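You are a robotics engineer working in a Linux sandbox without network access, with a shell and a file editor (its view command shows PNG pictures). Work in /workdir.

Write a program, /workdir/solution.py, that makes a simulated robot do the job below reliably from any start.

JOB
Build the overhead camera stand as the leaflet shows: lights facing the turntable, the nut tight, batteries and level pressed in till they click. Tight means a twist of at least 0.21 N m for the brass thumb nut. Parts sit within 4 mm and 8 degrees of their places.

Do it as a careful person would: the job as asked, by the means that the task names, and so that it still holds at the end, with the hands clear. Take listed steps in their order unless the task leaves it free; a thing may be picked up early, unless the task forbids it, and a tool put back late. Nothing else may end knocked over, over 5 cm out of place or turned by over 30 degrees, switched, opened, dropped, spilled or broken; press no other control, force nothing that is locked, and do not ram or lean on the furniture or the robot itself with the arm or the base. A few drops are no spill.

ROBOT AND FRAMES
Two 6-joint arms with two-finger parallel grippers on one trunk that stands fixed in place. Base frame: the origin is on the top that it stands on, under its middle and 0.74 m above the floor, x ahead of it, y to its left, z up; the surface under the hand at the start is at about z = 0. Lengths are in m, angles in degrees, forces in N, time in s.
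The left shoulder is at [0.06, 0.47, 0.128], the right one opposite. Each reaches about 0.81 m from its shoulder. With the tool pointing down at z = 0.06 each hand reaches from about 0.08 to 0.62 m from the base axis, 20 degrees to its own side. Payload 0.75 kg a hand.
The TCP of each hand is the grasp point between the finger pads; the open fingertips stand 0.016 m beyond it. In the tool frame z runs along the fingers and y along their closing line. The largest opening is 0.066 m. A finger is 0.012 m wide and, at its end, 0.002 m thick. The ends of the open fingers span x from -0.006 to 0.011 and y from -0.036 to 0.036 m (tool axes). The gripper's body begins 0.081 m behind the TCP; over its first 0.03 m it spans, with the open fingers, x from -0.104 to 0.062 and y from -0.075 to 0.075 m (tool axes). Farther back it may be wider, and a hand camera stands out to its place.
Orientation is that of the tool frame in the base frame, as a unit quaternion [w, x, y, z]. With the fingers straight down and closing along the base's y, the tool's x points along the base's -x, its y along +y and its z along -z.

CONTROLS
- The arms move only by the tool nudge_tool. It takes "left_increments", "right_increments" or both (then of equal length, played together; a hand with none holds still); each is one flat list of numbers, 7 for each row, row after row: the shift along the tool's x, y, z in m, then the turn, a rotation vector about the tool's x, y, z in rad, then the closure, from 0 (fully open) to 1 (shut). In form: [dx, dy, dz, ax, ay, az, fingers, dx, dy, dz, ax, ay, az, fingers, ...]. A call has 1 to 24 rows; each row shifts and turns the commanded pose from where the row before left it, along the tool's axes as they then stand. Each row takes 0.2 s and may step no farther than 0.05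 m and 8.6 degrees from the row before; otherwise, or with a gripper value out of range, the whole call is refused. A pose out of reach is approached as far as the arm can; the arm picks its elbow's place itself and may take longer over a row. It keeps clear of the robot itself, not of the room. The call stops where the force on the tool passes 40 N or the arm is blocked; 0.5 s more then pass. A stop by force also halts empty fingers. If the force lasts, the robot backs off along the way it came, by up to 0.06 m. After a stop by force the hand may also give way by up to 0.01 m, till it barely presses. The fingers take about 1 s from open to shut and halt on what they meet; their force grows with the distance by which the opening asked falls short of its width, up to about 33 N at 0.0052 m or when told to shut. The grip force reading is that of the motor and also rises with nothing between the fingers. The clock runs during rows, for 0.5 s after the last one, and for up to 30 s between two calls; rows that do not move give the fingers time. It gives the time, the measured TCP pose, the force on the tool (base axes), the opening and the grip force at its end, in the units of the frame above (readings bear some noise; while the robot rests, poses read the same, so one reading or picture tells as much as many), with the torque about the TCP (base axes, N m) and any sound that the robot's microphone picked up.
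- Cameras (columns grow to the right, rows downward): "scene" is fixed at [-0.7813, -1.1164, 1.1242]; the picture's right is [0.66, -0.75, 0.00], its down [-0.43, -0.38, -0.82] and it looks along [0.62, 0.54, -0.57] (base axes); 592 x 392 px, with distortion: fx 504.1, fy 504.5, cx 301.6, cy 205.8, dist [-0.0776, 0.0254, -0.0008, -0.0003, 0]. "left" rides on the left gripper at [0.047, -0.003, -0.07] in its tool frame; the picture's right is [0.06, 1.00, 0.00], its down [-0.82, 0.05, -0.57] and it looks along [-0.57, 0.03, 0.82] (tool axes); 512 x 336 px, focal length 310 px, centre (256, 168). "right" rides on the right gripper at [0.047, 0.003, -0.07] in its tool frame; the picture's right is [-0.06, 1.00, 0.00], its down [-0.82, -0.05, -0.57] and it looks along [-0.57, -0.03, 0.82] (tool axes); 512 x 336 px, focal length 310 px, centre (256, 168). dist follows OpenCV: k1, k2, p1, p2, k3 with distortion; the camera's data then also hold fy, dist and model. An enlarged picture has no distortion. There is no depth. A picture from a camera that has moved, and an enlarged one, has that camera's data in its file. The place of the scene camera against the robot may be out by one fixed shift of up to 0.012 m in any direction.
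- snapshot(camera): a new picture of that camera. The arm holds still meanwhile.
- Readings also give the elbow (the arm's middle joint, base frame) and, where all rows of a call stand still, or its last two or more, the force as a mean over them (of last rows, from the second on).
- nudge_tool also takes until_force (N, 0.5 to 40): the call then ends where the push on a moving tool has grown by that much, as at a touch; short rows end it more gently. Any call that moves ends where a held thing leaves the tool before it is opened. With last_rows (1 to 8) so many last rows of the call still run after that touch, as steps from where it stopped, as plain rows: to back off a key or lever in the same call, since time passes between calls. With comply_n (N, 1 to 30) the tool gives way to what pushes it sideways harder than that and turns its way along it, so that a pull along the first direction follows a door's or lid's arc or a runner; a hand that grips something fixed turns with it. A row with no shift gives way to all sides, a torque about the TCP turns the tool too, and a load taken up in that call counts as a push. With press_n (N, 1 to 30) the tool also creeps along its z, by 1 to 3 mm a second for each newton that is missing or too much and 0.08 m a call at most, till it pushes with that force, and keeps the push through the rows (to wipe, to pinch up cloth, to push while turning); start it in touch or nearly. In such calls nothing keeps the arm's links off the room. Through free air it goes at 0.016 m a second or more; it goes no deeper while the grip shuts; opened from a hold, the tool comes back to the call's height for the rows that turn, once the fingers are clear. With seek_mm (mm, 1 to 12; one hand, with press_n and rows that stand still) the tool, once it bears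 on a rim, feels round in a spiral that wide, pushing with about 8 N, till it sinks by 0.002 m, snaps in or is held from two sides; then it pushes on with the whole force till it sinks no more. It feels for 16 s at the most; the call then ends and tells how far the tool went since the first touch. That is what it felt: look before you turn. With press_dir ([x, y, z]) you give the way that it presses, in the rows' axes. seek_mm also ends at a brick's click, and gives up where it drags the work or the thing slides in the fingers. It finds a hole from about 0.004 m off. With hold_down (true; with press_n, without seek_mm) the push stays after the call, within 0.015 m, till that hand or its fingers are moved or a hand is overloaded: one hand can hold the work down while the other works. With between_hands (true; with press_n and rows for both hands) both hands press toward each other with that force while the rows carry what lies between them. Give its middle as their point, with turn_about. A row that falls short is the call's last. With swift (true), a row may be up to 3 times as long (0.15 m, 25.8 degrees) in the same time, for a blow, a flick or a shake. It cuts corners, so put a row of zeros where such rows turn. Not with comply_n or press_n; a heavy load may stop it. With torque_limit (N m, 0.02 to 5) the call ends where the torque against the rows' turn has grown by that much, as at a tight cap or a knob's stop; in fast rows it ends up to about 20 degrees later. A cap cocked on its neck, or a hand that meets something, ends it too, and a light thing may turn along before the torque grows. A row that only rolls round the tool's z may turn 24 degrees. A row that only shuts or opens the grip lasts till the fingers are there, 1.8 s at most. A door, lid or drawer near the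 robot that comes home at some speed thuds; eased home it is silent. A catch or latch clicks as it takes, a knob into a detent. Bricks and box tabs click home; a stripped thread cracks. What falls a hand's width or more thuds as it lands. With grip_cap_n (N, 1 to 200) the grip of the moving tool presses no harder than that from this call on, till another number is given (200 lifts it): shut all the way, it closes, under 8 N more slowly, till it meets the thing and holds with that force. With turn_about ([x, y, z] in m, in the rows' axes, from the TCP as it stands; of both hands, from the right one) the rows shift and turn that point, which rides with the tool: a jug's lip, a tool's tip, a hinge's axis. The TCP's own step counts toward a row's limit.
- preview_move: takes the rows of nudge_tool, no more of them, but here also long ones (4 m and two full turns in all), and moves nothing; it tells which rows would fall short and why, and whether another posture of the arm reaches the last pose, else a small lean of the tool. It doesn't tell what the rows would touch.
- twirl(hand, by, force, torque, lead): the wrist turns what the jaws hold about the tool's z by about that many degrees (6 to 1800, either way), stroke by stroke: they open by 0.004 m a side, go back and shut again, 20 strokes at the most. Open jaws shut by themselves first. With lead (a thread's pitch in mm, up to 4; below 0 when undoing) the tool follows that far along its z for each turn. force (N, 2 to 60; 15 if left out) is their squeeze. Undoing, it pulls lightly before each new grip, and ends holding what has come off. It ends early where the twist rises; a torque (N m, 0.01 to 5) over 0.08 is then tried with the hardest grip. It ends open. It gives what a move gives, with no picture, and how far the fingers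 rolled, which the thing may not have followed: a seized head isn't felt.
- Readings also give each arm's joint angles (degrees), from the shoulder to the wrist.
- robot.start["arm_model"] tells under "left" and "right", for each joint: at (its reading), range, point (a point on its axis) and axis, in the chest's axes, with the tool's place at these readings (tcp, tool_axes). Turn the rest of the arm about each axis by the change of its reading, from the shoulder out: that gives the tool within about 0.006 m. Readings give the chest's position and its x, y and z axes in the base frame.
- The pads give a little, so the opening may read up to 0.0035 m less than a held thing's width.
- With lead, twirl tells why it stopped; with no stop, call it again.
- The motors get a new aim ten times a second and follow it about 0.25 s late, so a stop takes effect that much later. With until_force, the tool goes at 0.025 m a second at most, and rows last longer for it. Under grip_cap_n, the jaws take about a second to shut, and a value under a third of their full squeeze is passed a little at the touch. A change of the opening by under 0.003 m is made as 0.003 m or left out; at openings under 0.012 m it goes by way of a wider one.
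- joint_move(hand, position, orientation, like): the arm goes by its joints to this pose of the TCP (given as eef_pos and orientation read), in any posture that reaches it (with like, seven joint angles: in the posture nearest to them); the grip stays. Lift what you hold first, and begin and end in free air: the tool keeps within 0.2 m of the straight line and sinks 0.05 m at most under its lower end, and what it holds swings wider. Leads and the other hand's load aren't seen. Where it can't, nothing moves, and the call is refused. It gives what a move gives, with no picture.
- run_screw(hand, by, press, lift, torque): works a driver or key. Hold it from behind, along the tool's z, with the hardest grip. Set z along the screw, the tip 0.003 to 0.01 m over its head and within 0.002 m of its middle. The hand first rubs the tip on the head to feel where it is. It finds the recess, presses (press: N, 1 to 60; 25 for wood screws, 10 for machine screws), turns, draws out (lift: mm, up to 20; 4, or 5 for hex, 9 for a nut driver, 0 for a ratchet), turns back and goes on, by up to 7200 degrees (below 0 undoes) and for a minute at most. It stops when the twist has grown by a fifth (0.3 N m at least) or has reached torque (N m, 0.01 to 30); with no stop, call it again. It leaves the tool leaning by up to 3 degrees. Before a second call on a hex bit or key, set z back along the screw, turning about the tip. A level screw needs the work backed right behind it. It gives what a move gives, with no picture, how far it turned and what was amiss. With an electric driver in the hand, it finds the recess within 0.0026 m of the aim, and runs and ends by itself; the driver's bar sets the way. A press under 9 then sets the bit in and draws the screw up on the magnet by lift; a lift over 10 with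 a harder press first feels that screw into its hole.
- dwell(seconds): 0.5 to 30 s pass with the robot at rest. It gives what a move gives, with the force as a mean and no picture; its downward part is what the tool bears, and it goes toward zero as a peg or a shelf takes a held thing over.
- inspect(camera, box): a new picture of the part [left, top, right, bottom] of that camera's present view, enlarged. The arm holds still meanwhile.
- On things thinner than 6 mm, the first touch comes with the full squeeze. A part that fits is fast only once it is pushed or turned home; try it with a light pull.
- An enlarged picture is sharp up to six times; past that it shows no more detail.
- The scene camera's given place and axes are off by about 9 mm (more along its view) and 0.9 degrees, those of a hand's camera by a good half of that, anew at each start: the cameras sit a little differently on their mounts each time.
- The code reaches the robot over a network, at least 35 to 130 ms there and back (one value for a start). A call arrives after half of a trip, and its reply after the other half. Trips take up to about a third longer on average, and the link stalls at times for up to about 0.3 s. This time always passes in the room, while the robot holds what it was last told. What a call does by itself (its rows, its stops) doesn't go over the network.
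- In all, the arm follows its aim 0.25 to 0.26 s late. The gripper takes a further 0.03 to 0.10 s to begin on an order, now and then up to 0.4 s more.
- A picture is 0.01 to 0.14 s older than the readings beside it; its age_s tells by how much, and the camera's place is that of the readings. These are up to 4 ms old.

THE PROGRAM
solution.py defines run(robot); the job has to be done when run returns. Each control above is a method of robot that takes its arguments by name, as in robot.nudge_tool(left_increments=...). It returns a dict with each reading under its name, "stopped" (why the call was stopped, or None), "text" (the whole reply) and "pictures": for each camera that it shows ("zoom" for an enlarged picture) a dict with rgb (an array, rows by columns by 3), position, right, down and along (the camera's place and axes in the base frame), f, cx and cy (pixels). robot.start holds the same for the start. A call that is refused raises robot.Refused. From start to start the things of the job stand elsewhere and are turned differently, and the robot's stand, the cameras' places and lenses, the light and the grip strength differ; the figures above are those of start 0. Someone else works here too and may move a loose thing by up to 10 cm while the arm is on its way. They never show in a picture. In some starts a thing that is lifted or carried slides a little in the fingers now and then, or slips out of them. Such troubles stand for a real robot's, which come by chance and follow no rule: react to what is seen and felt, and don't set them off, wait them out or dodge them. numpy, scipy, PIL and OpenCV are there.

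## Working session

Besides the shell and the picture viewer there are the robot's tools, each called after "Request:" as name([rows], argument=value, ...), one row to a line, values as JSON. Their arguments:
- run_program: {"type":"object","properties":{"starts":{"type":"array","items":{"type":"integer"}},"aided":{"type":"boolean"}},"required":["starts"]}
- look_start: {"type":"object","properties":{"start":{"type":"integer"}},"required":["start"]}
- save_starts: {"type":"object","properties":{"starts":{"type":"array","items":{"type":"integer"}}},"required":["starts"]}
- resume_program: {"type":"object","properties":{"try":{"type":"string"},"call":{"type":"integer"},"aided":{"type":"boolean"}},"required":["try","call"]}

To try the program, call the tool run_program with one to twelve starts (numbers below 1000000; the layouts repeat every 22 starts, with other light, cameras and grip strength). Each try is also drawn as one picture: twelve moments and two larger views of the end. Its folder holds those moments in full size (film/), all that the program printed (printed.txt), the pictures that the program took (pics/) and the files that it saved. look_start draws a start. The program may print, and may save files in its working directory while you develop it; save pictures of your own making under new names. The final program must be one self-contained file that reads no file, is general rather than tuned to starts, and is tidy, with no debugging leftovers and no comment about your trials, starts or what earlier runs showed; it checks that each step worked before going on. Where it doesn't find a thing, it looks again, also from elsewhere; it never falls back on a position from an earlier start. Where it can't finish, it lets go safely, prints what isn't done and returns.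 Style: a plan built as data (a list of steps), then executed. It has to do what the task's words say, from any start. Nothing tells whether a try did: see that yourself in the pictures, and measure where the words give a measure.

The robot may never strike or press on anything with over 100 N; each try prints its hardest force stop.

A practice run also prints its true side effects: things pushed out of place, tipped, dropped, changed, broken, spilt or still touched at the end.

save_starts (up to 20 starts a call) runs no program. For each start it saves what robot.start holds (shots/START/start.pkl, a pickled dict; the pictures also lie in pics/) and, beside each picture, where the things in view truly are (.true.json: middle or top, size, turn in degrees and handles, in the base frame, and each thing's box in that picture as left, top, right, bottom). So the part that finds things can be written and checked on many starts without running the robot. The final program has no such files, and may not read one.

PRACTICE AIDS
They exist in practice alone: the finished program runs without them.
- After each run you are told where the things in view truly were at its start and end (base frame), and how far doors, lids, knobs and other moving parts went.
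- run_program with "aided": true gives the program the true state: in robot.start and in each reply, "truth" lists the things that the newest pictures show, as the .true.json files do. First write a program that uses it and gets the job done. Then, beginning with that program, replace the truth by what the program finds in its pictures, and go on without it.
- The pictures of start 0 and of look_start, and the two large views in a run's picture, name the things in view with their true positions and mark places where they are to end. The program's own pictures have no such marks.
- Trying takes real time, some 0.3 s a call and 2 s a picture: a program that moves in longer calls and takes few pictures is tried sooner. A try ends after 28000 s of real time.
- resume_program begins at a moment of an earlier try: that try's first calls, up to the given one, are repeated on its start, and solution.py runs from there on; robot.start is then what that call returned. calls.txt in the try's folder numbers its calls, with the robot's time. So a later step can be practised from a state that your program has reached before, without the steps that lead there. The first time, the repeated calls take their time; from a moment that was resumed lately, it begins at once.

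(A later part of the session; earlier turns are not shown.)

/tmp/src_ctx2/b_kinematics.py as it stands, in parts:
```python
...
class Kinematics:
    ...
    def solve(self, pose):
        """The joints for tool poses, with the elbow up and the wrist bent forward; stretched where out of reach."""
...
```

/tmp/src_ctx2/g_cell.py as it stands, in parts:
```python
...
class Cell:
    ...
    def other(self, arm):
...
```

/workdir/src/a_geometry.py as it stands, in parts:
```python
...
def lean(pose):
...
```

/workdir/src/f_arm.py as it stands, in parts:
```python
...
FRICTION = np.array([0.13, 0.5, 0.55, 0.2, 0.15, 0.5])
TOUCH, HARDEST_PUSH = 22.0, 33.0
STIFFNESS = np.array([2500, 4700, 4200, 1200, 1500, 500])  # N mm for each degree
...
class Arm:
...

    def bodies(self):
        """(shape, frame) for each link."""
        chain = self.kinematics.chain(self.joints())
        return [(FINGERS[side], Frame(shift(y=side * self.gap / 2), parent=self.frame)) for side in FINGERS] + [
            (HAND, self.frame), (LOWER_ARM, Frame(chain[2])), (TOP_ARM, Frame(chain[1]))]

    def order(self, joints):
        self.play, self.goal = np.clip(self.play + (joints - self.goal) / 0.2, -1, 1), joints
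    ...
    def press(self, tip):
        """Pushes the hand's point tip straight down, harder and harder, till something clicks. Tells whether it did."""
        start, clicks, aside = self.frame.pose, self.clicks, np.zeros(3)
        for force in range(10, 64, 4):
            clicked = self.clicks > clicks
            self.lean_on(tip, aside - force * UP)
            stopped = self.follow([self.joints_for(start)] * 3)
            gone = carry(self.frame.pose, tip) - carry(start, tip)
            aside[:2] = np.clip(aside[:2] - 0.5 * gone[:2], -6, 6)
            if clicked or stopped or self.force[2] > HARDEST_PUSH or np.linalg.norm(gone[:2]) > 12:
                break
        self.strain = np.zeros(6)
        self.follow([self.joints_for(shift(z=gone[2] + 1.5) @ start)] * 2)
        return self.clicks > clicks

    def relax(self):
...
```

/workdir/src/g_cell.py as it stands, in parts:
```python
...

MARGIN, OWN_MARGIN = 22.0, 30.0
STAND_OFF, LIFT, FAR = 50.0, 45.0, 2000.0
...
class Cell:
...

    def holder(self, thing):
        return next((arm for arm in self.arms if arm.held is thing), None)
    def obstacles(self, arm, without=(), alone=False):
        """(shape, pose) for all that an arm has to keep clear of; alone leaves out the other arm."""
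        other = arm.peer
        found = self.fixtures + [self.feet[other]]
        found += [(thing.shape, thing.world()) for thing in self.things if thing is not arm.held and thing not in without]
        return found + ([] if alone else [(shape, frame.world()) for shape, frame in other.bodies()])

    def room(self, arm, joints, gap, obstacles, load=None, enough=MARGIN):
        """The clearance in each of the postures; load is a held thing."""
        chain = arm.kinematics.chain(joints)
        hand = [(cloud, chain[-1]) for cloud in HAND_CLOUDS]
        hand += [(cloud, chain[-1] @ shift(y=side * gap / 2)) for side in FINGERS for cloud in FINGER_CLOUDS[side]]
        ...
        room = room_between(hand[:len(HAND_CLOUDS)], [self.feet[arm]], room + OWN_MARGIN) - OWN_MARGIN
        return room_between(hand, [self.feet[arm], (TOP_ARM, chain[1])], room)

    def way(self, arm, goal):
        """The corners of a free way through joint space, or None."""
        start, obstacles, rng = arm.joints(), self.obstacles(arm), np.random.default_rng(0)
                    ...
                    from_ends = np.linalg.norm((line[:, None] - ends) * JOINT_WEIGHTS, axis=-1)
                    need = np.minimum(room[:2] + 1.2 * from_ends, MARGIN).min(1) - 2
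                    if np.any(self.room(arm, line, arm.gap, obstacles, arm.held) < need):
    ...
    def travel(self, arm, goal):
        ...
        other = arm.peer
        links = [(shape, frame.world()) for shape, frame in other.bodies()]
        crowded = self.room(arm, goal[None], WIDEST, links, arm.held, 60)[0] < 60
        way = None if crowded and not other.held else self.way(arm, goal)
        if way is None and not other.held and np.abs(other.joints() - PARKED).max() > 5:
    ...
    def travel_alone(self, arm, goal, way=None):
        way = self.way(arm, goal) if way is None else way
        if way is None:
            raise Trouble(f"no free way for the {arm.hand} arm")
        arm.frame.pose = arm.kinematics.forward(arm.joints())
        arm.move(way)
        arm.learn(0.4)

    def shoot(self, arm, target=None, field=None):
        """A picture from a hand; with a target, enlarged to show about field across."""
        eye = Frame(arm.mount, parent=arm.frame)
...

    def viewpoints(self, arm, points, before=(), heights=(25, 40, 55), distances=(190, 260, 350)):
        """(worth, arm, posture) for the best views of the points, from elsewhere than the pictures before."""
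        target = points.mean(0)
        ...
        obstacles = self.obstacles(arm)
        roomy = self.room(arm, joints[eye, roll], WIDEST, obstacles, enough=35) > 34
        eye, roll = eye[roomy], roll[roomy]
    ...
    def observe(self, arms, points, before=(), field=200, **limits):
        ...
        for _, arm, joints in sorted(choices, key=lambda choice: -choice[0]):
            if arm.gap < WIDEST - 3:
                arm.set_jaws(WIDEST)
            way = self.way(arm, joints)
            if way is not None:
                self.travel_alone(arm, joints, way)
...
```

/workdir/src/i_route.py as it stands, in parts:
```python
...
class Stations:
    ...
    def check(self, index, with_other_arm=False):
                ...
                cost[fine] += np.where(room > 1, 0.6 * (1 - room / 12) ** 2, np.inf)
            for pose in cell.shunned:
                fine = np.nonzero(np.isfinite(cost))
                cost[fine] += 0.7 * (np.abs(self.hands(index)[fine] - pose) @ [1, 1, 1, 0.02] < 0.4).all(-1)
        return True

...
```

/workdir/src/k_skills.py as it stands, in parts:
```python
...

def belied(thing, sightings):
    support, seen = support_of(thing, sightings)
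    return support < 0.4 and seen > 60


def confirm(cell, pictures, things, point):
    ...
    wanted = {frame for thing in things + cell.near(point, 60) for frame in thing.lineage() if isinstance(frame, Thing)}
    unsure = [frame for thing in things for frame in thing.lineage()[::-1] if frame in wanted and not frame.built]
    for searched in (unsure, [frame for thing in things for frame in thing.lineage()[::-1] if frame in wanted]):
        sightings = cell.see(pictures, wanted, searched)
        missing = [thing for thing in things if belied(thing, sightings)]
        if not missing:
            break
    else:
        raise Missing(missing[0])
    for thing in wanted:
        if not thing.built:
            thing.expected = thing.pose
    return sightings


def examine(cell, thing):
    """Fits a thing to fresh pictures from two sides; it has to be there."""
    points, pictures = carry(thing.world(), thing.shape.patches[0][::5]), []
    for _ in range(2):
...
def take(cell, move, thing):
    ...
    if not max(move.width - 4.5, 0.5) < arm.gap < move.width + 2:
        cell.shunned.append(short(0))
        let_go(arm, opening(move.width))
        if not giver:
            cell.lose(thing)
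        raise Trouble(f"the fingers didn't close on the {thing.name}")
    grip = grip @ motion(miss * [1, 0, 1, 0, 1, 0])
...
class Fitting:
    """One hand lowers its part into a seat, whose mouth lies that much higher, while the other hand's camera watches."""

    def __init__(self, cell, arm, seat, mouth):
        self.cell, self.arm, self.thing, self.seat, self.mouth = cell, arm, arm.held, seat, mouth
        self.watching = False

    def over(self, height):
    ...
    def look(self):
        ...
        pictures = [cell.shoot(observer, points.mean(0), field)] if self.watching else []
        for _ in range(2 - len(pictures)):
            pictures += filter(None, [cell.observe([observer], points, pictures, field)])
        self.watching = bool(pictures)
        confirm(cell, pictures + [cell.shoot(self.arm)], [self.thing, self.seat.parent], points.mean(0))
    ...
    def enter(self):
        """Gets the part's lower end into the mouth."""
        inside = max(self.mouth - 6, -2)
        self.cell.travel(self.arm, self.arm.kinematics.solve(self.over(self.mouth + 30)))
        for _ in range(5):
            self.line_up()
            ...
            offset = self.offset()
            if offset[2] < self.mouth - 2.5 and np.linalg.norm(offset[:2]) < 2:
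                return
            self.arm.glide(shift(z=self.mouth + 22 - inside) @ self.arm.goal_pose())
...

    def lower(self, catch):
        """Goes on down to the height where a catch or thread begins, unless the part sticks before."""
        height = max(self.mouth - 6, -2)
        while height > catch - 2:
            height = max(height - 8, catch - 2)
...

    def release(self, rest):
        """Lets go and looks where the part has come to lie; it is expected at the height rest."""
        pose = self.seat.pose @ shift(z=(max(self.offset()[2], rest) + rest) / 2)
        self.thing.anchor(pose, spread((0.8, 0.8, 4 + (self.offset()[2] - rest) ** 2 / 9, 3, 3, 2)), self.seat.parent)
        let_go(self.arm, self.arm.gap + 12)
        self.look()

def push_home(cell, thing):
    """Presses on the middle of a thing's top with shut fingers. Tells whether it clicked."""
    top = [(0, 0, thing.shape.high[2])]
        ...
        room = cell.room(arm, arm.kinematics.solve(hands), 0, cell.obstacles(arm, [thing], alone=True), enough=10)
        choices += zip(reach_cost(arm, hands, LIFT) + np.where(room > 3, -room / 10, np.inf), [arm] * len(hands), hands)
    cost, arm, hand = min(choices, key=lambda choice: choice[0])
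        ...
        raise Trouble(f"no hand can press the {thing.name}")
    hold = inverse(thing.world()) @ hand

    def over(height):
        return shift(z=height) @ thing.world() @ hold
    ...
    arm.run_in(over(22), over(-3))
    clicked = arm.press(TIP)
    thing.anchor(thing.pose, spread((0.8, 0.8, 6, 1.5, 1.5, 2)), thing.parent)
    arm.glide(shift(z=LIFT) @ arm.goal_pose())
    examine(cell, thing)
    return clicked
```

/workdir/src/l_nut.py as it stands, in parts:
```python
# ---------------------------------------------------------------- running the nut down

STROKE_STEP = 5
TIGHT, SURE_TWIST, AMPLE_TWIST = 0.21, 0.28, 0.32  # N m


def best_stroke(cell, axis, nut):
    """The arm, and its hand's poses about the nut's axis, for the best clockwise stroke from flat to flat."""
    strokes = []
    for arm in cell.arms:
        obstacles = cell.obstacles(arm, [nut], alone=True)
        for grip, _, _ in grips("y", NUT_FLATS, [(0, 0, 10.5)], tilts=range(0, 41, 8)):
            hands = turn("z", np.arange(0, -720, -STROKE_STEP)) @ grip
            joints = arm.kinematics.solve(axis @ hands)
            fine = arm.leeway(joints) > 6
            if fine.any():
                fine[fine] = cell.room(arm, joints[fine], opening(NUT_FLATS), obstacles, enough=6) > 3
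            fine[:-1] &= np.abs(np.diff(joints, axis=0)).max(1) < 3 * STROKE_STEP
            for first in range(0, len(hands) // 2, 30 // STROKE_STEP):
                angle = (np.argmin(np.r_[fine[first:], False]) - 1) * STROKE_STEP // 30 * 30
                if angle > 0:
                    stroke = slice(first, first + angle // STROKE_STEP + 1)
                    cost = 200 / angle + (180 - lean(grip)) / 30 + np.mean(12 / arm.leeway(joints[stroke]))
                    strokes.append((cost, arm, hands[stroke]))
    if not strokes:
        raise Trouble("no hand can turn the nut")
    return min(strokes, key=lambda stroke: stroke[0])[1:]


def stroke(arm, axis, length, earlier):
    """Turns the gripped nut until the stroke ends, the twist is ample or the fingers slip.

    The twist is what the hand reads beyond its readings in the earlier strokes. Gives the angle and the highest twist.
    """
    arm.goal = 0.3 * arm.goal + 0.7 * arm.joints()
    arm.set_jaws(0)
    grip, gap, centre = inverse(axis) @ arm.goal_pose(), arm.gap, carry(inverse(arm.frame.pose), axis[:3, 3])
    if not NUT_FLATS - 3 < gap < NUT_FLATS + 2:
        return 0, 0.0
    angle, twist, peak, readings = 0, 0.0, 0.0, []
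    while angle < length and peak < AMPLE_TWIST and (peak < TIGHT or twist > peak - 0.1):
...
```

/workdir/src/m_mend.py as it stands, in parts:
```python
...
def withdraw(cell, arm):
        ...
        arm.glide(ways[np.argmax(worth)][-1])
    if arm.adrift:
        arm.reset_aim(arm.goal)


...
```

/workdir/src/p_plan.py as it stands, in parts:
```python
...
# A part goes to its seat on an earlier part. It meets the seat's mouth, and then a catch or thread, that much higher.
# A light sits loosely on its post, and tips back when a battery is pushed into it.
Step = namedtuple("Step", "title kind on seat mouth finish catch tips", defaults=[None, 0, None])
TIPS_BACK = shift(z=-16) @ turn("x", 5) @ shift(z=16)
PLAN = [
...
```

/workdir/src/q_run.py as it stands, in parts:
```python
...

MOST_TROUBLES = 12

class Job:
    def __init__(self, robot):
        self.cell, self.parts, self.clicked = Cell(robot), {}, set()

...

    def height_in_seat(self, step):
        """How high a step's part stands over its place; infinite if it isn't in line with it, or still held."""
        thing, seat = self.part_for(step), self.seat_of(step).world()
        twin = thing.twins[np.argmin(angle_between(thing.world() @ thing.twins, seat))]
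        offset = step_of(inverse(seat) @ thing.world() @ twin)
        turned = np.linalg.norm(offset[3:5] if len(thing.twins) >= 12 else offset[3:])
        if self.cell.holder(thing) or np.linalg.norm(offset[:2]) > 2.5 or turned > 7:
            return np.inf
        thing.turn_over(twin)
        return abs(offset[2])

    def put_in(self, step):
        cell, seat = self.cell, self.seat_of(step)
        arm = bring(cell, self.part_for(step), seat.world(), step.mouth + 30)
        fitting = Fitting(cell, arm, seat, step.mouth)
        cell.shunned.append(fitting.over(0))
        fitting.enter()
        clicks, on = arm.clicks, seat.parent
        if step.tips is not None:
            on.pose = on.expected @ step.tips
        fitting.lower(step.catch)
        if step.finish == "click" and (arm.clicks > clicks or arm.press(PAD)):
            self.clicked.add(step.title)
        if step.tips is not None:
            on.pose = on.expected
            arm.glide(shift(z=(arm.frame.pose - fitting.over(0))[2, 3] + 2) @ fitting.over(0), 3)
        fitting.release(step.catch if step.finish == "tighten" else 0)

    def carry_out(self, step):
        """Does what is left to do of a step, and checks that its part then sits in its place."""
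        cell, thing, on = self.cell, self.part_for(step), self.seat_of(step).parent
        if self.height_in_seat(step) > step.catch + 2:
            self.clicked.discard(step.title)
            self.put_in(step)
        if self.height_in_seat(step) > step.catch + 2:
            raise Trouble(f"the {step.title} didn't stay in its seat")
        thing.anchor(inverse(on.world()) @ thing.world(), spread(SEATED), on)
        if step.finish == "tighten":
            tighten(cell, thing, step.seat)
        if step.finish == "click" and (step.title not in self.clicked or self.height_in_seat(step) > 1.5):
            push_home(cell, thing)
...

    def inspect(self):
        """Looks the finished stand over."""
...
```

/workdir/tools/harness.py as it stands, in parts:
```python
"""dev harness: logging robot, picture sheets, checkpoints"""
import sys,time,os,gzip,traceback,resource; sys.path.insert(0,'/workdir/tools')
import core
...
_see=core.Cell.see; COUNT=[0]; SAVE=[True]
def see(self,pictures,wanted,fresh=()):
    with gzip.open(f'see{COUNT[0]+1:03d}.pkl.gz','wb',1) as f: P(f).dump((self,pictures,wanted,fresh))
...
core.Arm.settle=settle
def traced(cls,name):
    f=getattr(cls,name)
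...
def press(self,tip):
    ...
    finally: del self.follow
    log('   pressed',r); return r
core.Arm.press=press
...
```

```bash
cd /workdir; cat tools/sub.py; cat > /tmp/e1.py <<'E'
import sys; sys.path.insert(0,'/workdir/tools')
from sub import sub
sub('src/f_arm.py',
("TOUCH, HARDEST_PUSH = 22.0, 33.0","TOUCH, FIRM_PUSH = 26.0, 33.0"),
('''    def bodies(self):
        """(shape, frame) for each link."""
        chain = self.kinematics.chain(self.joints())
        return [(FINGERS[side], Frame(shift(y=side * self.gap / 2), parent=self.frame)) for side in FINGERS] + [
            (HAND, self.frame), (LOWER_ARM, Frame(chain[2])), (TOP_ARM, Frame(chain[1]))]
''','''    def bodies(self, joints=None):
        """(shape, frame) for each link, as they stand or in another posture."""
        chain = self.kinematics.chain(self.joints() if joints is None else joints)
        hand = self.frame if joints is None else Frame(chain[-1])
        return [(FINGERS[side], Frame(shift(y=side * self.gap / 2), parent=hand)) for side in FINGERS] + [
            (HAND, hand), (LOWER_ARM, Frame(chain[2])), (TOP_ARM, Frame(chain[1]))]

    def space(self, postures):
        """(shape, pose) for each link in each of the postures."""
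        return [(shape, frame.world()) for joints in postures for shape, frame in self.bodies(joints)]
'''),
('''        """Pushes the hand's point tip straight down, harder and harder, till something clicks. Tells whether it did."""
        start, clicks, aside = self.frame.pose, self.clicks, np.zeros(3)
        for force in range(10, 64, 4):
            clicked = self.clicks > clicks
            self.lean_on(tip, aside - force * UP)
''','''        """Pushes the hand's point tip straight down, harder and harder, till something clicks.

        The joints' friction takes a share of the push, so the last step goes up to the robot's own limit.
        """
        start, clicks, aside, force = self.frame.pose, self.clicks, np.zeros(3), 6
        while force < 75:
            last = self.clicks > clicks or self.force[2] > FIRM_PUSH
            force += 14 if last and self.clicks == clicks else 4
            self.lean_on(tip, aside - force * UP)
'''),
('''            if clicked or stopped or self.force[2] > HARDEST_PUSH or np.linalg.norm(gone[:2]) > 12:
''','''            if last or stopped or np.linalg.norm(gone[:2]) > 12:
'''),
('''        self.follow([self.joints_for(shift(z=gone[2] + 1.5) @ start)] * 2)
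        return self.clicks > clicks
''','''        self.follow([self.joints_for(shift(z=gone[2] + 3) @ start)] * 2)
'''))
sub('src/g_cell.py',
("MARGIN, OWN_MARGIN = 22.0, 30.0","MARGIN, OWN_MARGIN, ELBOW_ROOM = 22.0, 30.0, 100.0"),
('''        other = arm.peer
        found = self.fixtures + [self.feet[other]]
''','''        found = self.fixtures + [self.feet[arm.peer]]
'''),
("        return found + ([] if alone else [(shape, frame.world()) for shape, frame in other.bodies()])","        return found + ([] if alone else arm.peer.space([None]))"),
('''        """The clearance in each of the postures; load is a held thing."""''','''        """The clearance in each of the postures; load is a held thing. The arm's own foot is given a wider berth."""'''),
("        return room_between(hand, [self.feet[arm], (TOP_ARM, chain[1])], room)","        return room_between(hand, [self.feet[arm], (TOP_ARM, chain[1])], 2.5 * room) / 2.5"),
('''    def way(self, arm, goal):
        """The corners of a free way through joint space, or None."""''','''    def way(self, arm, goal, slope=1.0):
        """The corners of a free way through joint space, or None. From its ends on it gains room by slope for a degree."""'''),
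("room[:2] + 1.2 * from_ends","room[:2] + slope * from_ends"),
('''        links = [(shape, frame.world()) for shape, frame in other.bodies()]
        crowded = self.room(arm, goal[None], WIDEST, links, arm.held, 60)[0] < 60
''','''        rooms = [self.room(arm, goal[None], WIDEST, links, arm.held, ELBOW_ROOM) for links in (other.space([None]), [])]
        crowded = rooms[0] < rooms[1] - 1
'''),
('''        way = self.way(arm, goal) if way is None else way
        if way is None:
''','''        for slope in (1.0, 0.25):
            way = self.way(arm, goal, slope) if way is None else way
        if way is None:
'''),
('''        arm.move(way)
        arm.learn(0.4)
''','''        arm.move(way)
        if arm.adrift:
            arm.reset_aim(goal)
        arm.learn(0.4)
'''),
('''    def viewpoints(self, arm, points, before=(), heights=(25, 40, 55), distances=(190, 260, 350)):
        """(worth, arm, posture) for the best views of the points, from elsewhere than the pictures before."""''',
'''    def viewpoints(self, arm, points, before=(), course=(), heights=(25, 40, 55), distances=(190, 260, 350)):
        """(worth, arm, posture) for the best views of the points, from elsewhere than the pictures before.

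        They leave the other arm room for the postures of its course.
        """'''),
("        roomy = self.room(arm, joints[eye, roll], WIDEST, obstacles, enough=35) > 34",
 "        roomy = self.room(arm, joints[eye, roll], WIDEST, obstacles + arm.peer.space(course), enough=30) > 29"),
)
sub('src/m_mend.py',('''    if arm.adrift:
        arm.reset_aim(arm.goal)
''',''))
sub('src/i_route.py',
('''            for pose in cell.shunned:
                fine = np.nonzero(np.isfinite(cost))
                cost[fine] += 0.7 * (np.abs(self.hands(index)[fine] - pose) @ [1, 1, 1, 0.02] < 0.4).all(-1)
''','''            cost += cell.aversion(self.hands(index))
'''))
sub('src/g_cell.py',
('''    def holder(self, thing):''','''    def aversion(self, hands):
        """A cost for hand poses that have been tried in vain."""
        return sum((np.abs(hands - pose) @ [1, 1, 1, 0.02] < 0.45).all(-1) for pose in self.shunned)

    def holder(self, thing):'''))
sub('src/k_skills.py',
('''def belied(thing, sightings):
    support, seen = support_of(thing, sightings)
    return support < 0.4 and seen > 60
''','''def belied(thing, sightings, least):
    support, seen = support_of(thing, sightings)
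    return support < least and seen > 60
'''),
('''    unsure = [frame for thing in things for frame in thing.lineage()[::-1] if frame in wanted and not frame.built]
    for searched in (unsure, [frame for thing in things for frame in thing.lineage()[::-1] if frame in wanted]):
        sightings = cell.see(pictures, wanted, searched)
        missing = [thing for thing in things if belied(thing, sightings)]
        if not missing:
            break
    else:
        raise Missing(missing[0])
''','''    sightings = cell.see(pictures, wanted, [each for thing in things for each in thing.lineage()[::-1]
                                            if each in wanted and not each.built])
    poor = [each for thing in things if belied(thing, sightings, 0.65) for each in thing.lineage()[::-1] if each in wanted]
    if poor:
        sightings = cell.see(pictures, wanted, poor)
    for thing in things:
        if belied(thing, sightings, 0.48):
            raise Missing(thing)
'''),
('''            thing.expected = thing.pose
    return sightings
''','''            thing.expected = thing.pose
'''),
('''    if arm.gap < WIDEST - 3:
        arm.set_jaws(WIDEST)
    cell.travel(arm, arm.kinematics.solve(short(STAND_OFF)))
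''','''    cell.shunned.append(short(0))
    if arm.gap < WIDEST - 3:
        arm.set_jaws(WIDEST)
    cell.travel(arm, arm.kinematics.solve(short(STAND_OFF)))
'''),
('''        cell.shunned.append(short(0))
        let_go(arm, opening(move.width))
''','''        let_go(arm, opening(move.width))
'''),
('''    """One hand lowers its part into a seat, whose mouth lies that much higher, while the other hand's camera watches."""

    def __init__(self, cell, arm, seat, mouth):
        self.cell, self.arm, self.thing, self.seat, self.mouth = cell, arm, arm.held, seat, mouth
        self.watching = False
''','''    """One hand lowers its part into a seat while the other hand's camera watches.

    The seat's mouth lies that much higher; a catch or thread begins at the height catch.
    """

    def __init__(self, cell, arm, seat, mouth, catch):
        self.cell, self.arm, self.thing, self.seat, self.mouth, self.catch = cell, arm, arm.held, seat, mouth, catch
        self.watching, self.inside = False, max(mouth - 6, catch - 3)
'''),
('''        for _ in range(2 - len(pictures)):
            pictures += filter(None, [cell.observe([observer], points, pictures, field)])
''','''        hands = [self.over(0), self.over(0) @ shift(z=-STAND_OFF), self.over(self.mouth + 30)] if self.arm.held else []
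        for _ in range(2 - len(pictures)):
            pictures += filter(None, [cell.observe([observer], points, pictures, field, course=map_joints(self.arm, hands))])
'''.replace("map_joints(self.arm, hands)","course").replace("        for _ in range(2 - len","        course = list(map(self.arm.joints_for, hands))\n        for _ in range(2 - len")),
('''        inside = max(self.mouth - 6, -2)
        self.cell.travel(self.arm, self.arm.kinematics.solve(self.over(self.mouth + 30)))
''','''        inside, clicks = self.inside, self.arm.clicks
        self.cell.travel(self.arm, self.arm.kinematics.solve(self.over(self.mouth + 30)))
'''),
('''            if offset[2] < self.mouth - 2.5 and np.linalg.norm(offset[:2]) < 2:
''','''            if self.arm.clicks > clicks or offset[2] < self.mouth - min(2.5, self.mouth / 4) and np.linalg.norm(offset[:2]) < 2:
'''),
('''    def lower(self, catch):
        """Goes on down to the height where a catch or thread begins, unless the part sticks before."""
        height = max(self.mouth - 6, -2)
''','''    def lower(self):
        """Goes on down to the seat or the catch, unless the part sticks before."""
        height, catch = self.inside, self.catch
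'''),
('''    def release(self, rest):
        """Lets go and looks where the part has come to lie; it is expected at the height rest."""
        pose = self.seat.pose @ shift(z=(max(self.offset()[2], rest) + rest) / 2)
        self.thing.anchor(pose, spread((0.8, 0.8, 4 + (self.offset()[2] - rest) ** 2 / 9, 3, 3, 2)), self.seat.parent)
''','''    def release(self):
        """Lets go and looks where the part has come to lie."""
        high, low = max(self.offset()[2], self.catch), max(min(self.offset()[2], self.catch), 0)
        doubt = spread((0.8, 0.8, 1.5 + (high - low) / 2, 3, 3, 2))
        self.thing.anchor(self.seat.pose @ shift(z=(high + low) / 2), doubt, self.seat.parent)
'''),
('''    """Presses on the middle of a thing's top with shut fingers. Tells whether it clicked."""''','''    """Presses on the middle of a thing's top with shut fingers."""'''),
("        choices += zip(reach_cost(arm, hands, LIFT) + np.where(room > 3, -room / 10, np.inf), [arm] * len(hands), hands)",
 "        costs = reach_cost(arm, hands, LIFT) + cell.aversion(hands) + np.where(room > 3, -room / 10, np.inf)\n        choices += zip(costs, [arm] * len(hands), hands)"),
('''    hold = inverse(thing.world()) @ hand
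''','''    hold = inverse(thing.world()) @ hand
    cell.shunned.append(hand)
'''),
('''    clicked = arm.press(TIP)
    thing.anchor(thing.pose, spread((0.8, 0.8, 6, 1.5, 1.5, 2)), thing.parent)
''','''    arm.press(TIP)
    sunk = np.clip((carry(over(0), TIP) - carry(arm.frame.pose, TIP))[2] + 1.5, 0, catch)
    thing.anchor(thing.pose @ shift(z=-sunk), spread((0.8, 0.8, 1 + catch / 3, 1.5, 1.5, 2)), thing.parent)
'''),
("def push_home(cell, thing):","def push_home(cell, thing, catch):"),
('''    examine(cell, thing)
    return clicked
''','''    examine(cell, thing)
'''))
E
python3 /tmp/e1.py; sed -n '/def look/,/def line_up/p' src/k_skills.py
```

```text
def sub(path, *pairs):
    path='/workdir/'+path; s=open(path).read()
    for a,b in pairs:
        assert s.count(a)==1,(path,a,s.count(a))
        s=s.replace(a,b)
    open(path,'w').write(s)
    def look(self):
        """Measures the part against its seat from three sides."""
        cell, observer, points = self.cell, self.arm.peer, self.mating_points()
        field = 1.5 * self.thing.shape.reach + 140
        pictures = [cell.shoot(observer, points.mean(0), field)] if self.watching else []
        hands = [self.over(0), self.over(0) @ shift(z=-STAND_OFF), self.over(self.mouth + 30)] if self.arm.held else []
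        course = list(map(self.arm.joints_for, hands))
        for _ in range(2 - len(pictures)):
            pictures += filter(None, [cell.observe([observer], points, pictures, field, course=course)])
        self.watching = bool(pictures)
        confirm(cell, pictures + [cell.shoot(self.arm)], [self.thing, self.seat.parent], points.mean(0))

    def line_up(self):
```

```bash
cd /workdir; cat > /tmp/e2.py <<'E'
import sys; sys.path.insert(0,'/workdir/tools')
from sub import sub
sub('src/f_arm.py',
('''    def order(self, joints):''','''    def clouds(self, joints, gap, load=None):
        """(cloud, poses) for postures: of the hand's body, of the fingers with a held load, and of the links."""
        chain = self.kinematics.chain(joints)
        fingers = [(cloud, chain[-1] @ shift(y=side * gap / 2)) for side in FINGERS for cloud in FINGER_CLOUDS[side]]
        return ([(cloud, chain[-1]) for cloud in HAND_CLOUDS],
                fingers + ([(load.kind.cloud, chain[-1] @ load.pose)] if load else []),
                [(cloud, chain[2]) for cloud in LOWER_ARM_CLOUDS] + [(cloud, chain[1]) for cloud in TOP_ARM_CLOUDS])

    def order(self, joints):'''))
s=open('/workdir/src/g_cell.py').read()
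a=s.index("        chain = arm.kinematics.chain(joints)\n        hand = [(cloud"); b=s.index("    def way(self")
s=s[:a]+'''        hand, fingers, links = arm.clouds(joints, gap, load)
        room = room_between(hand + fingers + links, obstacles, np.full(len(joints), float(enough)))
        room = room_between(hand, [self.feet[arm]], room + OWN_MARGIN) - OWN_MARGIN
        return room_between(hand + fingers, [self.feet[arm], (TOP_ARM, links[-1][1])], 2.5 * room) / 2.5

'''+s[b:]
open('/workdir/src/g_cell.py','w').write(s)
sub('src/g_cell.py',
('''        rooms = [self.room(arm, goal[None], WIDEST, links, arm.held, ELBOW_ROOM) for links in (other.space([None]), [])]
        crowded = rooms[0] < rooms[1] - 1
''','''        clouds = sum(arm.clouds(goal[None], WIDEST, arm.held), [])
        crowded = room_between(clouds, other.space([None]), np.array([ELBOW_ROOM]))[0] < ELBOW_ROOM
'''))
sub('src/p_plan.py',('TIPS_BACK = shift(z=-16) @ turn("x", 5) @ shift(z=16)','TIPS_BACK = shift(z=-18) @ turn("x", 5.5) @ shift(z=18)'),
("and tips back when a battery is pushed into it.","and tips back under a battery's weight."))
s=open('/workdir/src/q_run.py').read()
a=s.index("    def height_in_seat"); b=s.index("    def inspect")
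s=s[:a]+'''    def height_in_seat(self, step):
        """How high a step's part stands over its place; infinite if it isn't in line with it, or still held."""
        thing, seat = self.part_for(step), self.seat_of(step).world()
        twin = thing.twins[np.argmin(angle_between(thing.world() @ thing.twins, seat))]
        offset = step_of(inverse(seat) @ thing.world() @ twin)
        turned = np.linalg.norm(offset[3:5] if len(thing.twins) >= 12 else offset[3:])
        if self.cell.holder(thing) or np.linalg.norm(offset[:2]) > 3 or turned > 9 or offset[2] < -9:
            return np.inf
        thing.turn_over(twin)
        return max(offset[2], 0)

    def clicks(self):
        return sum(arm.clicks for arm in self.cell.arms)

    def put_in(self, step):
        cell, seat = self.cell, self.seat_of(step)
        arm = bring(cell, self.part_for(step), seat.world(), step.mouth + 30)
        fitting = Fitting(cell, arm, seat, step.mouth, step.catch)
        cell.shunned.append(fitting.over(0))
        self.clicks_before, self.pushes = self.clicks(), 0
        fitting.enter()
        fitting.lower()
        if step.tips is not None:
            seat.parent.pose = seat.parent.expected @ step.tips
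        fitting.release()

    def click_in(self, step):
        """Pushes a part till it is heard to click, or till it stays all the way down without a sound."""
        while self.clicks() == self.clicks_before:
            if self.pushes >= 2 and self.height_in_seat(step) < 0.6:
                return
            self.pushes += 1
            if self.pushes > 3:
                raise Trouble(f"the {step.title} doesn't click")
            push_home(self.cell, self.part_for(step), self.height_in_seat(step))
            if self.height_in_seat(step) > step.mouth:
                raise Trouble(f"the {step.title} was pushed out of its seat")

    def carry_out(self, step):
        """Does what is left to do of a step, and checks that its part then sits in its place."""
        thing, on = self.part_for(step), self.seat_of(step).parent
        if self.height_in_seat(step) > step.catch + 2 or self.pushes > 3:
            self.put_in(step)
        height = self.height_in_seat(step)
        if height > (max(step.mouth - 6, step.catch + 1.5) if step.finish == "click" else step.catch + 2):
            raise Trouble(f"the {step.title} didn't stay in its seat")
        pose = inverse(on.world()) @ thing.world()
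        thing.anchor(shift(z=max((step.seat - pose)[2, 3], 0)) @ pose, spread(SEATED), on)
        if step.finish == "tighten":
            tighten(self.cell, thing, step.seat)
        if step.finish == "click":
            self.click_in(step)
        if self.height_in_seat(step) > 2.5:
            raise Trouble(f"the {step.title} isn't down in its seat")
        thing.built, thing.doubt = True, spread(SEATED)
        thing.expected = step.seat @ turn("z", heading(inverse(step.seat) @ thing.pose) * (len(thing.twins) >= 12))

'''+s[b:]
s=s.replace("self.cell, self.parts, self.clicked = Cell(robot), {}, set()","self.cell, self.parts = Cell(robot), {}\n        self.clicks_before = self.pushes = 0")
open('/workdir/src/q_run.py','w').write(s)
sub('src/k_skills.py',("def push_home(cell, thing, catch):","def push_home(cell, thing, height):"),
('''with shut fingers."""''','''with shut fingers; it stands that high over its place."""'''),
("+ 1.5, 0, catch)","+ 1.5, 0, height)"),("1 + catch / 3","1 + height / 3"))
E
python3 /tmp/e2.py
```

```text
(no output)
```

```bash
cd /workdir; cat > /tmp/e3.py <<'E'
import sys; sys.path.insert(0,'/workdir/tools')
from sub import sub
s=open('/workdir/src/q_run.py').read()
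a=s.index("    def click_in"); b=s.index("    def carry_out")
s=s[:a]+'''    def click_in(self, step):
        """Pushes a part till it is heard to click, or till it is all the way down and stays so without a sound."""
        while True:
            height, pushes = self.height_in_seat(step), self.pushes[step.title]
            if height < 2.5 if self.clicks() > self.clicks_before[step.title] else height < 0.6 and pushes >= 2:
                return
            if pushes == MOST_PUSHES or height > step.mouth:
                raise Trouble(f"the {step.title} doesn't click in")
            self.pushes[step.title] += 1
            push_home(self.cell, self.part_for(step), height)

'''+s[b:]
open('/workdir/src/q_run.py','w').write(s)
sub('src/q_run.py',("MOST_TROUBLES = 12","MOST_TROUBLES, MOST_PUSHES = 12, 3"),
("        self.clicks_before = self.pushes = 0","        self.clicks_before, self.pushes = Counter(), Counter()"),
("self.clicks_before, self.pushes = self.clicks(), 0","self.clicks_before[step.title], self.pushes[step.title] = self.clicks(), 0"),
("or self.pushes > 3:\n            self.put_in","or self.pushes[step.title] == MOST_PUSHES:\n            self.put_in"))
open('/workdir/src/l_nut.py','w').write('''# ---------------------------------------------------------------- running the nut down

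STROKE_STEP = 5
TIGHT, SURE_TWIST, AMPLE_TWIST = 0.21, 0.27, 0.32  # N m


def best_stroke(cell, axis, nut):
    """The arm, and its hand's poses about the nut's axis, for the best clockwise stroke from flat to flat."""
    strokes = []
    for arm in cell.arms:
        obstacles = cell.obstacles(arm, [nut], alone=True)
        for grip, _, _ in grips("y", NUT_FLATS, [(0, 0, 10.5)], tilts=range(0, 41, 8)):
            hands = turn("z", np.arange(0, -720, -STROKE_STEP)) @ grip
            joints = arm.kinematics.solve(axis @ hands)
            fine = arm.leeway(joints) > 6
            if fine.any():
                fine[fine] = cell.room(arm, joints[fine], opening(NUT_FLATS), obstacles, enough=6) > 3
            fine[:-1] &= np.abs(np.diff(joints, axis=0)).max(1) < 3 * STROKE_STEP
            for first in range(0, len(hands) // 2, 30 // STROKE_STEP):
                angle = (np.argmin(np.r_[fine[first:], False]) - 1) * STROKE_STEP // 30 * 30
                if angle > 0:
                    stroke = slice(first, first + angle // STROKE_STEP + 1)
                    cost = 200 / angle + (180 - lean(grip)) / 30 + np.mean(12 / arm.leeway(joints[stroke]))
                    strokes.append((cost + cell.aversion(axis @ hands[first]), arm, hands[stroke]))
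    if not strokes:
        raise Trouble("no hand can turn the nut")
    return min(strokes, key=lambda stroke: stroke[0])[1:]


def torque_about(arm, axis):
    return (arm.torque + np.cross((arm.frame.pose - axis)[:3, 3] / 1000, arm.force))[2]


def dry_stroke(arm, axis, length):
    """Makes the stroke in free air. Gives angles, and the torques that the joints' friction shows at them."""
    grip, angles, readings = inverse(axis) @ arm.goal_pose(), np.arange(15, length + 1, 15), []
    for angle in angles:
        arm.move(arm.joints_for(axis @ turn("z", [7.5 - angle, -angle]) @ grip))
        readings.append(torque_about(arm, axis))
    return angles, np.convolve(np.pad(readings, 1, "edge"), np.ones(3) / 3, "valid")


def stroke(arm, axis, length, earlier):
    """Turns the gripped nut until the stroke ends, the twist is ample or the fingers slip.

    The twist is what the hand reads beyond its readings in the earlier strokes. Gives the angle and the highest twist.
    """
    arm.goal = 0.3 * arm.goal + 0.7 * arm.joints()
    arm.set_jaws(0)
    grip, gap, centre = inverse(axis) @ arm.goal_pose(), arm.gap, carry(inverse(arm.frame.pose), axis[:3, 3])
    if not NUT_FLATS - 3 < gap < NUT_FLATS + 2:
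        return 0, 0.0
    angle, twist, peak, readings = 0, 0.0, 0.0, []
    while angle < length and peak < AMPLE_TWIST and (peak < TIGHT or twist > peak - 0.1):
        step = min(3 if twist > 0.08 else 12 if angle else 6, length - angle)
        angle += step
        arm.lean_on(PAD, -5 * UP)
        stopped = arm.follow(arm.joints_for(axis @ turn("z", [step / 2 - angle, -angle]) @ grip))
        readings.append((angle, torque_about(arm, axis)))
        twist = readings[-1][1] - np.median([np.interp(angle, *each) for each in earlier])
        peak = max(peak, twist)
        aside = np.linalg.norm((carry(arm.frame.pose, centre) - axis[:3, 3])[:2])
        if stopped or abs(arm.gap - gap) > 1.2 or aside > 4:
            break
    if angle == length and peak < TIGHT:
        earlier.append(np.transpose(readings))
    return angle, peak


def tighten(cell, nut, seat):
    """Runs the nut down to its seat on the column, stroke by stroke.

    It is tight once it has stopped a stroke, and a fresh grip then meets the full twist straight away.
    """
    def axis():
        return nut.outer() @ shift(z=nut.pose[2, 3]) @ turn("z", heading(nut.pose))

    arm, hands = best_stroke(cell, axis(), nut)
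    angle = length = (len(hands) - 1) * STROKE_STEP
    back, watchers = shift(z=-20), [arm]
    cell.shunned.append(axis() @ hands[0])
    cell.travel(arm, arm.kinematics.solve(axis() @ hands[0] @ shift(z=-STAND_OFF)))
    arm.set_jaws(opening(NUT_FLATS))
    confirm(cell, [close_view(cell, arm, nut)], [nut], nut.middle())
    arm.settle(axis() @ hands[0] @ back @ back, axis() @ hands[0] @ back, PAD, 1.2)
    course = arm.joints_for(np.concatenate([axis() @ hands[::6], axis() @ hands[::6] @ back @ back]))
    if cell.observe([arm.peer], carry(nut.world(), nut.shape.corners), course=course):
        watchers.append(arm.peer)
    else:
        cell.travel_alone(arm.peer, PARKED)
    earlier, unseen, stalls, twist = [dry_stroke(arm, axis(), length)], 0, 0, 0.0
    for _ in range(4000 // length + 4):
        arm.move(arm.joints_for(axis() @ hands[round(angle / STROKE_STEP)::-3] @ back))
        close_in(arm, axis() @ hands[0] @ back, axis() @ hands[0])
        met_before, (angle, twist) = twist > TIGHT, stroke(arm, axis(), length, earlier)
        arm.strain = np.zeros(6)
        arm.move([arm.goal])
        arm.set_jaws(opening(NUT_FLATS))
        arm.glide(arm.goal_pose() @ back)
        unseen += angle
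        if unseen > 230 or angle < length or twist > TIGHT:
            nut.anchor(nut.pose @ turn("z", -(angle % 30)), spread((0.4, 0.4, 1.5, 1, 1, 8)), nut.parent)
            confirm(cell, [close_view(cell, each, nut) for each in watchers], [nut], nut.middle())
            unseen, stalls, down = 0, stalls + (angle < length), (nut.pose - seat)[2, 3] < 2
            if down and met_before and angle <= 45 and twist > (SURE_TWIST if stalls < 4 else TIGHT):
                arm.glide(arm.goal_pose() @ back)
                return
            if stalls > 6:
                break
    raise Trouble("the nut doesn't come tight")
''')
sub('tools/harness.py',("""    log('   pressed',r); return r""","""    log('   pressed',self.clicks); return r"""),
("    def traced(cls","    def traced(cls") if False else ("def see(self,pictures,wanted,fresh=()):","def see(self,pictures,wanted,fresh=()):"))
E
python3 /tmp/e3.py; sed -n '/def press/,/def relax/p' src/f_arm.py
```

```text
    def press(self, tip):
        """Pushes the hand's point tip straight down, harder and harder, till something clicks.

        The joints' friction takes a share of the push, so the last step goes up to the robot's own limit.
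        """
        start, clicks, aside, force = self.frame.pose, self.clicks, np.zeros(3), 6
        while force < 75:
            last = self.clicks > clicks or self.force[2] > FIRM_PUSH
            force += 14 if last and self.clicks == clicks else 4
            self.lean_on(tip, aside - force * UP)
            stopped = self.follow([self.joints_for(start)] * 3)
            gone = carry(self.frame.pose, tip) - carry(start, tip)
            aside[:2] = np.clip(aside[:2] - 0.5 * gone[:2], -6, 6)
            if last or stopped or np.linalg.norm(gone[:2]) > 12:
                break
        self.strain = np.zeros(6)
        self.follow([self.joints_for(shift(z=gone[2] + 3) @ start)] * 2)

    def relax(self):
```

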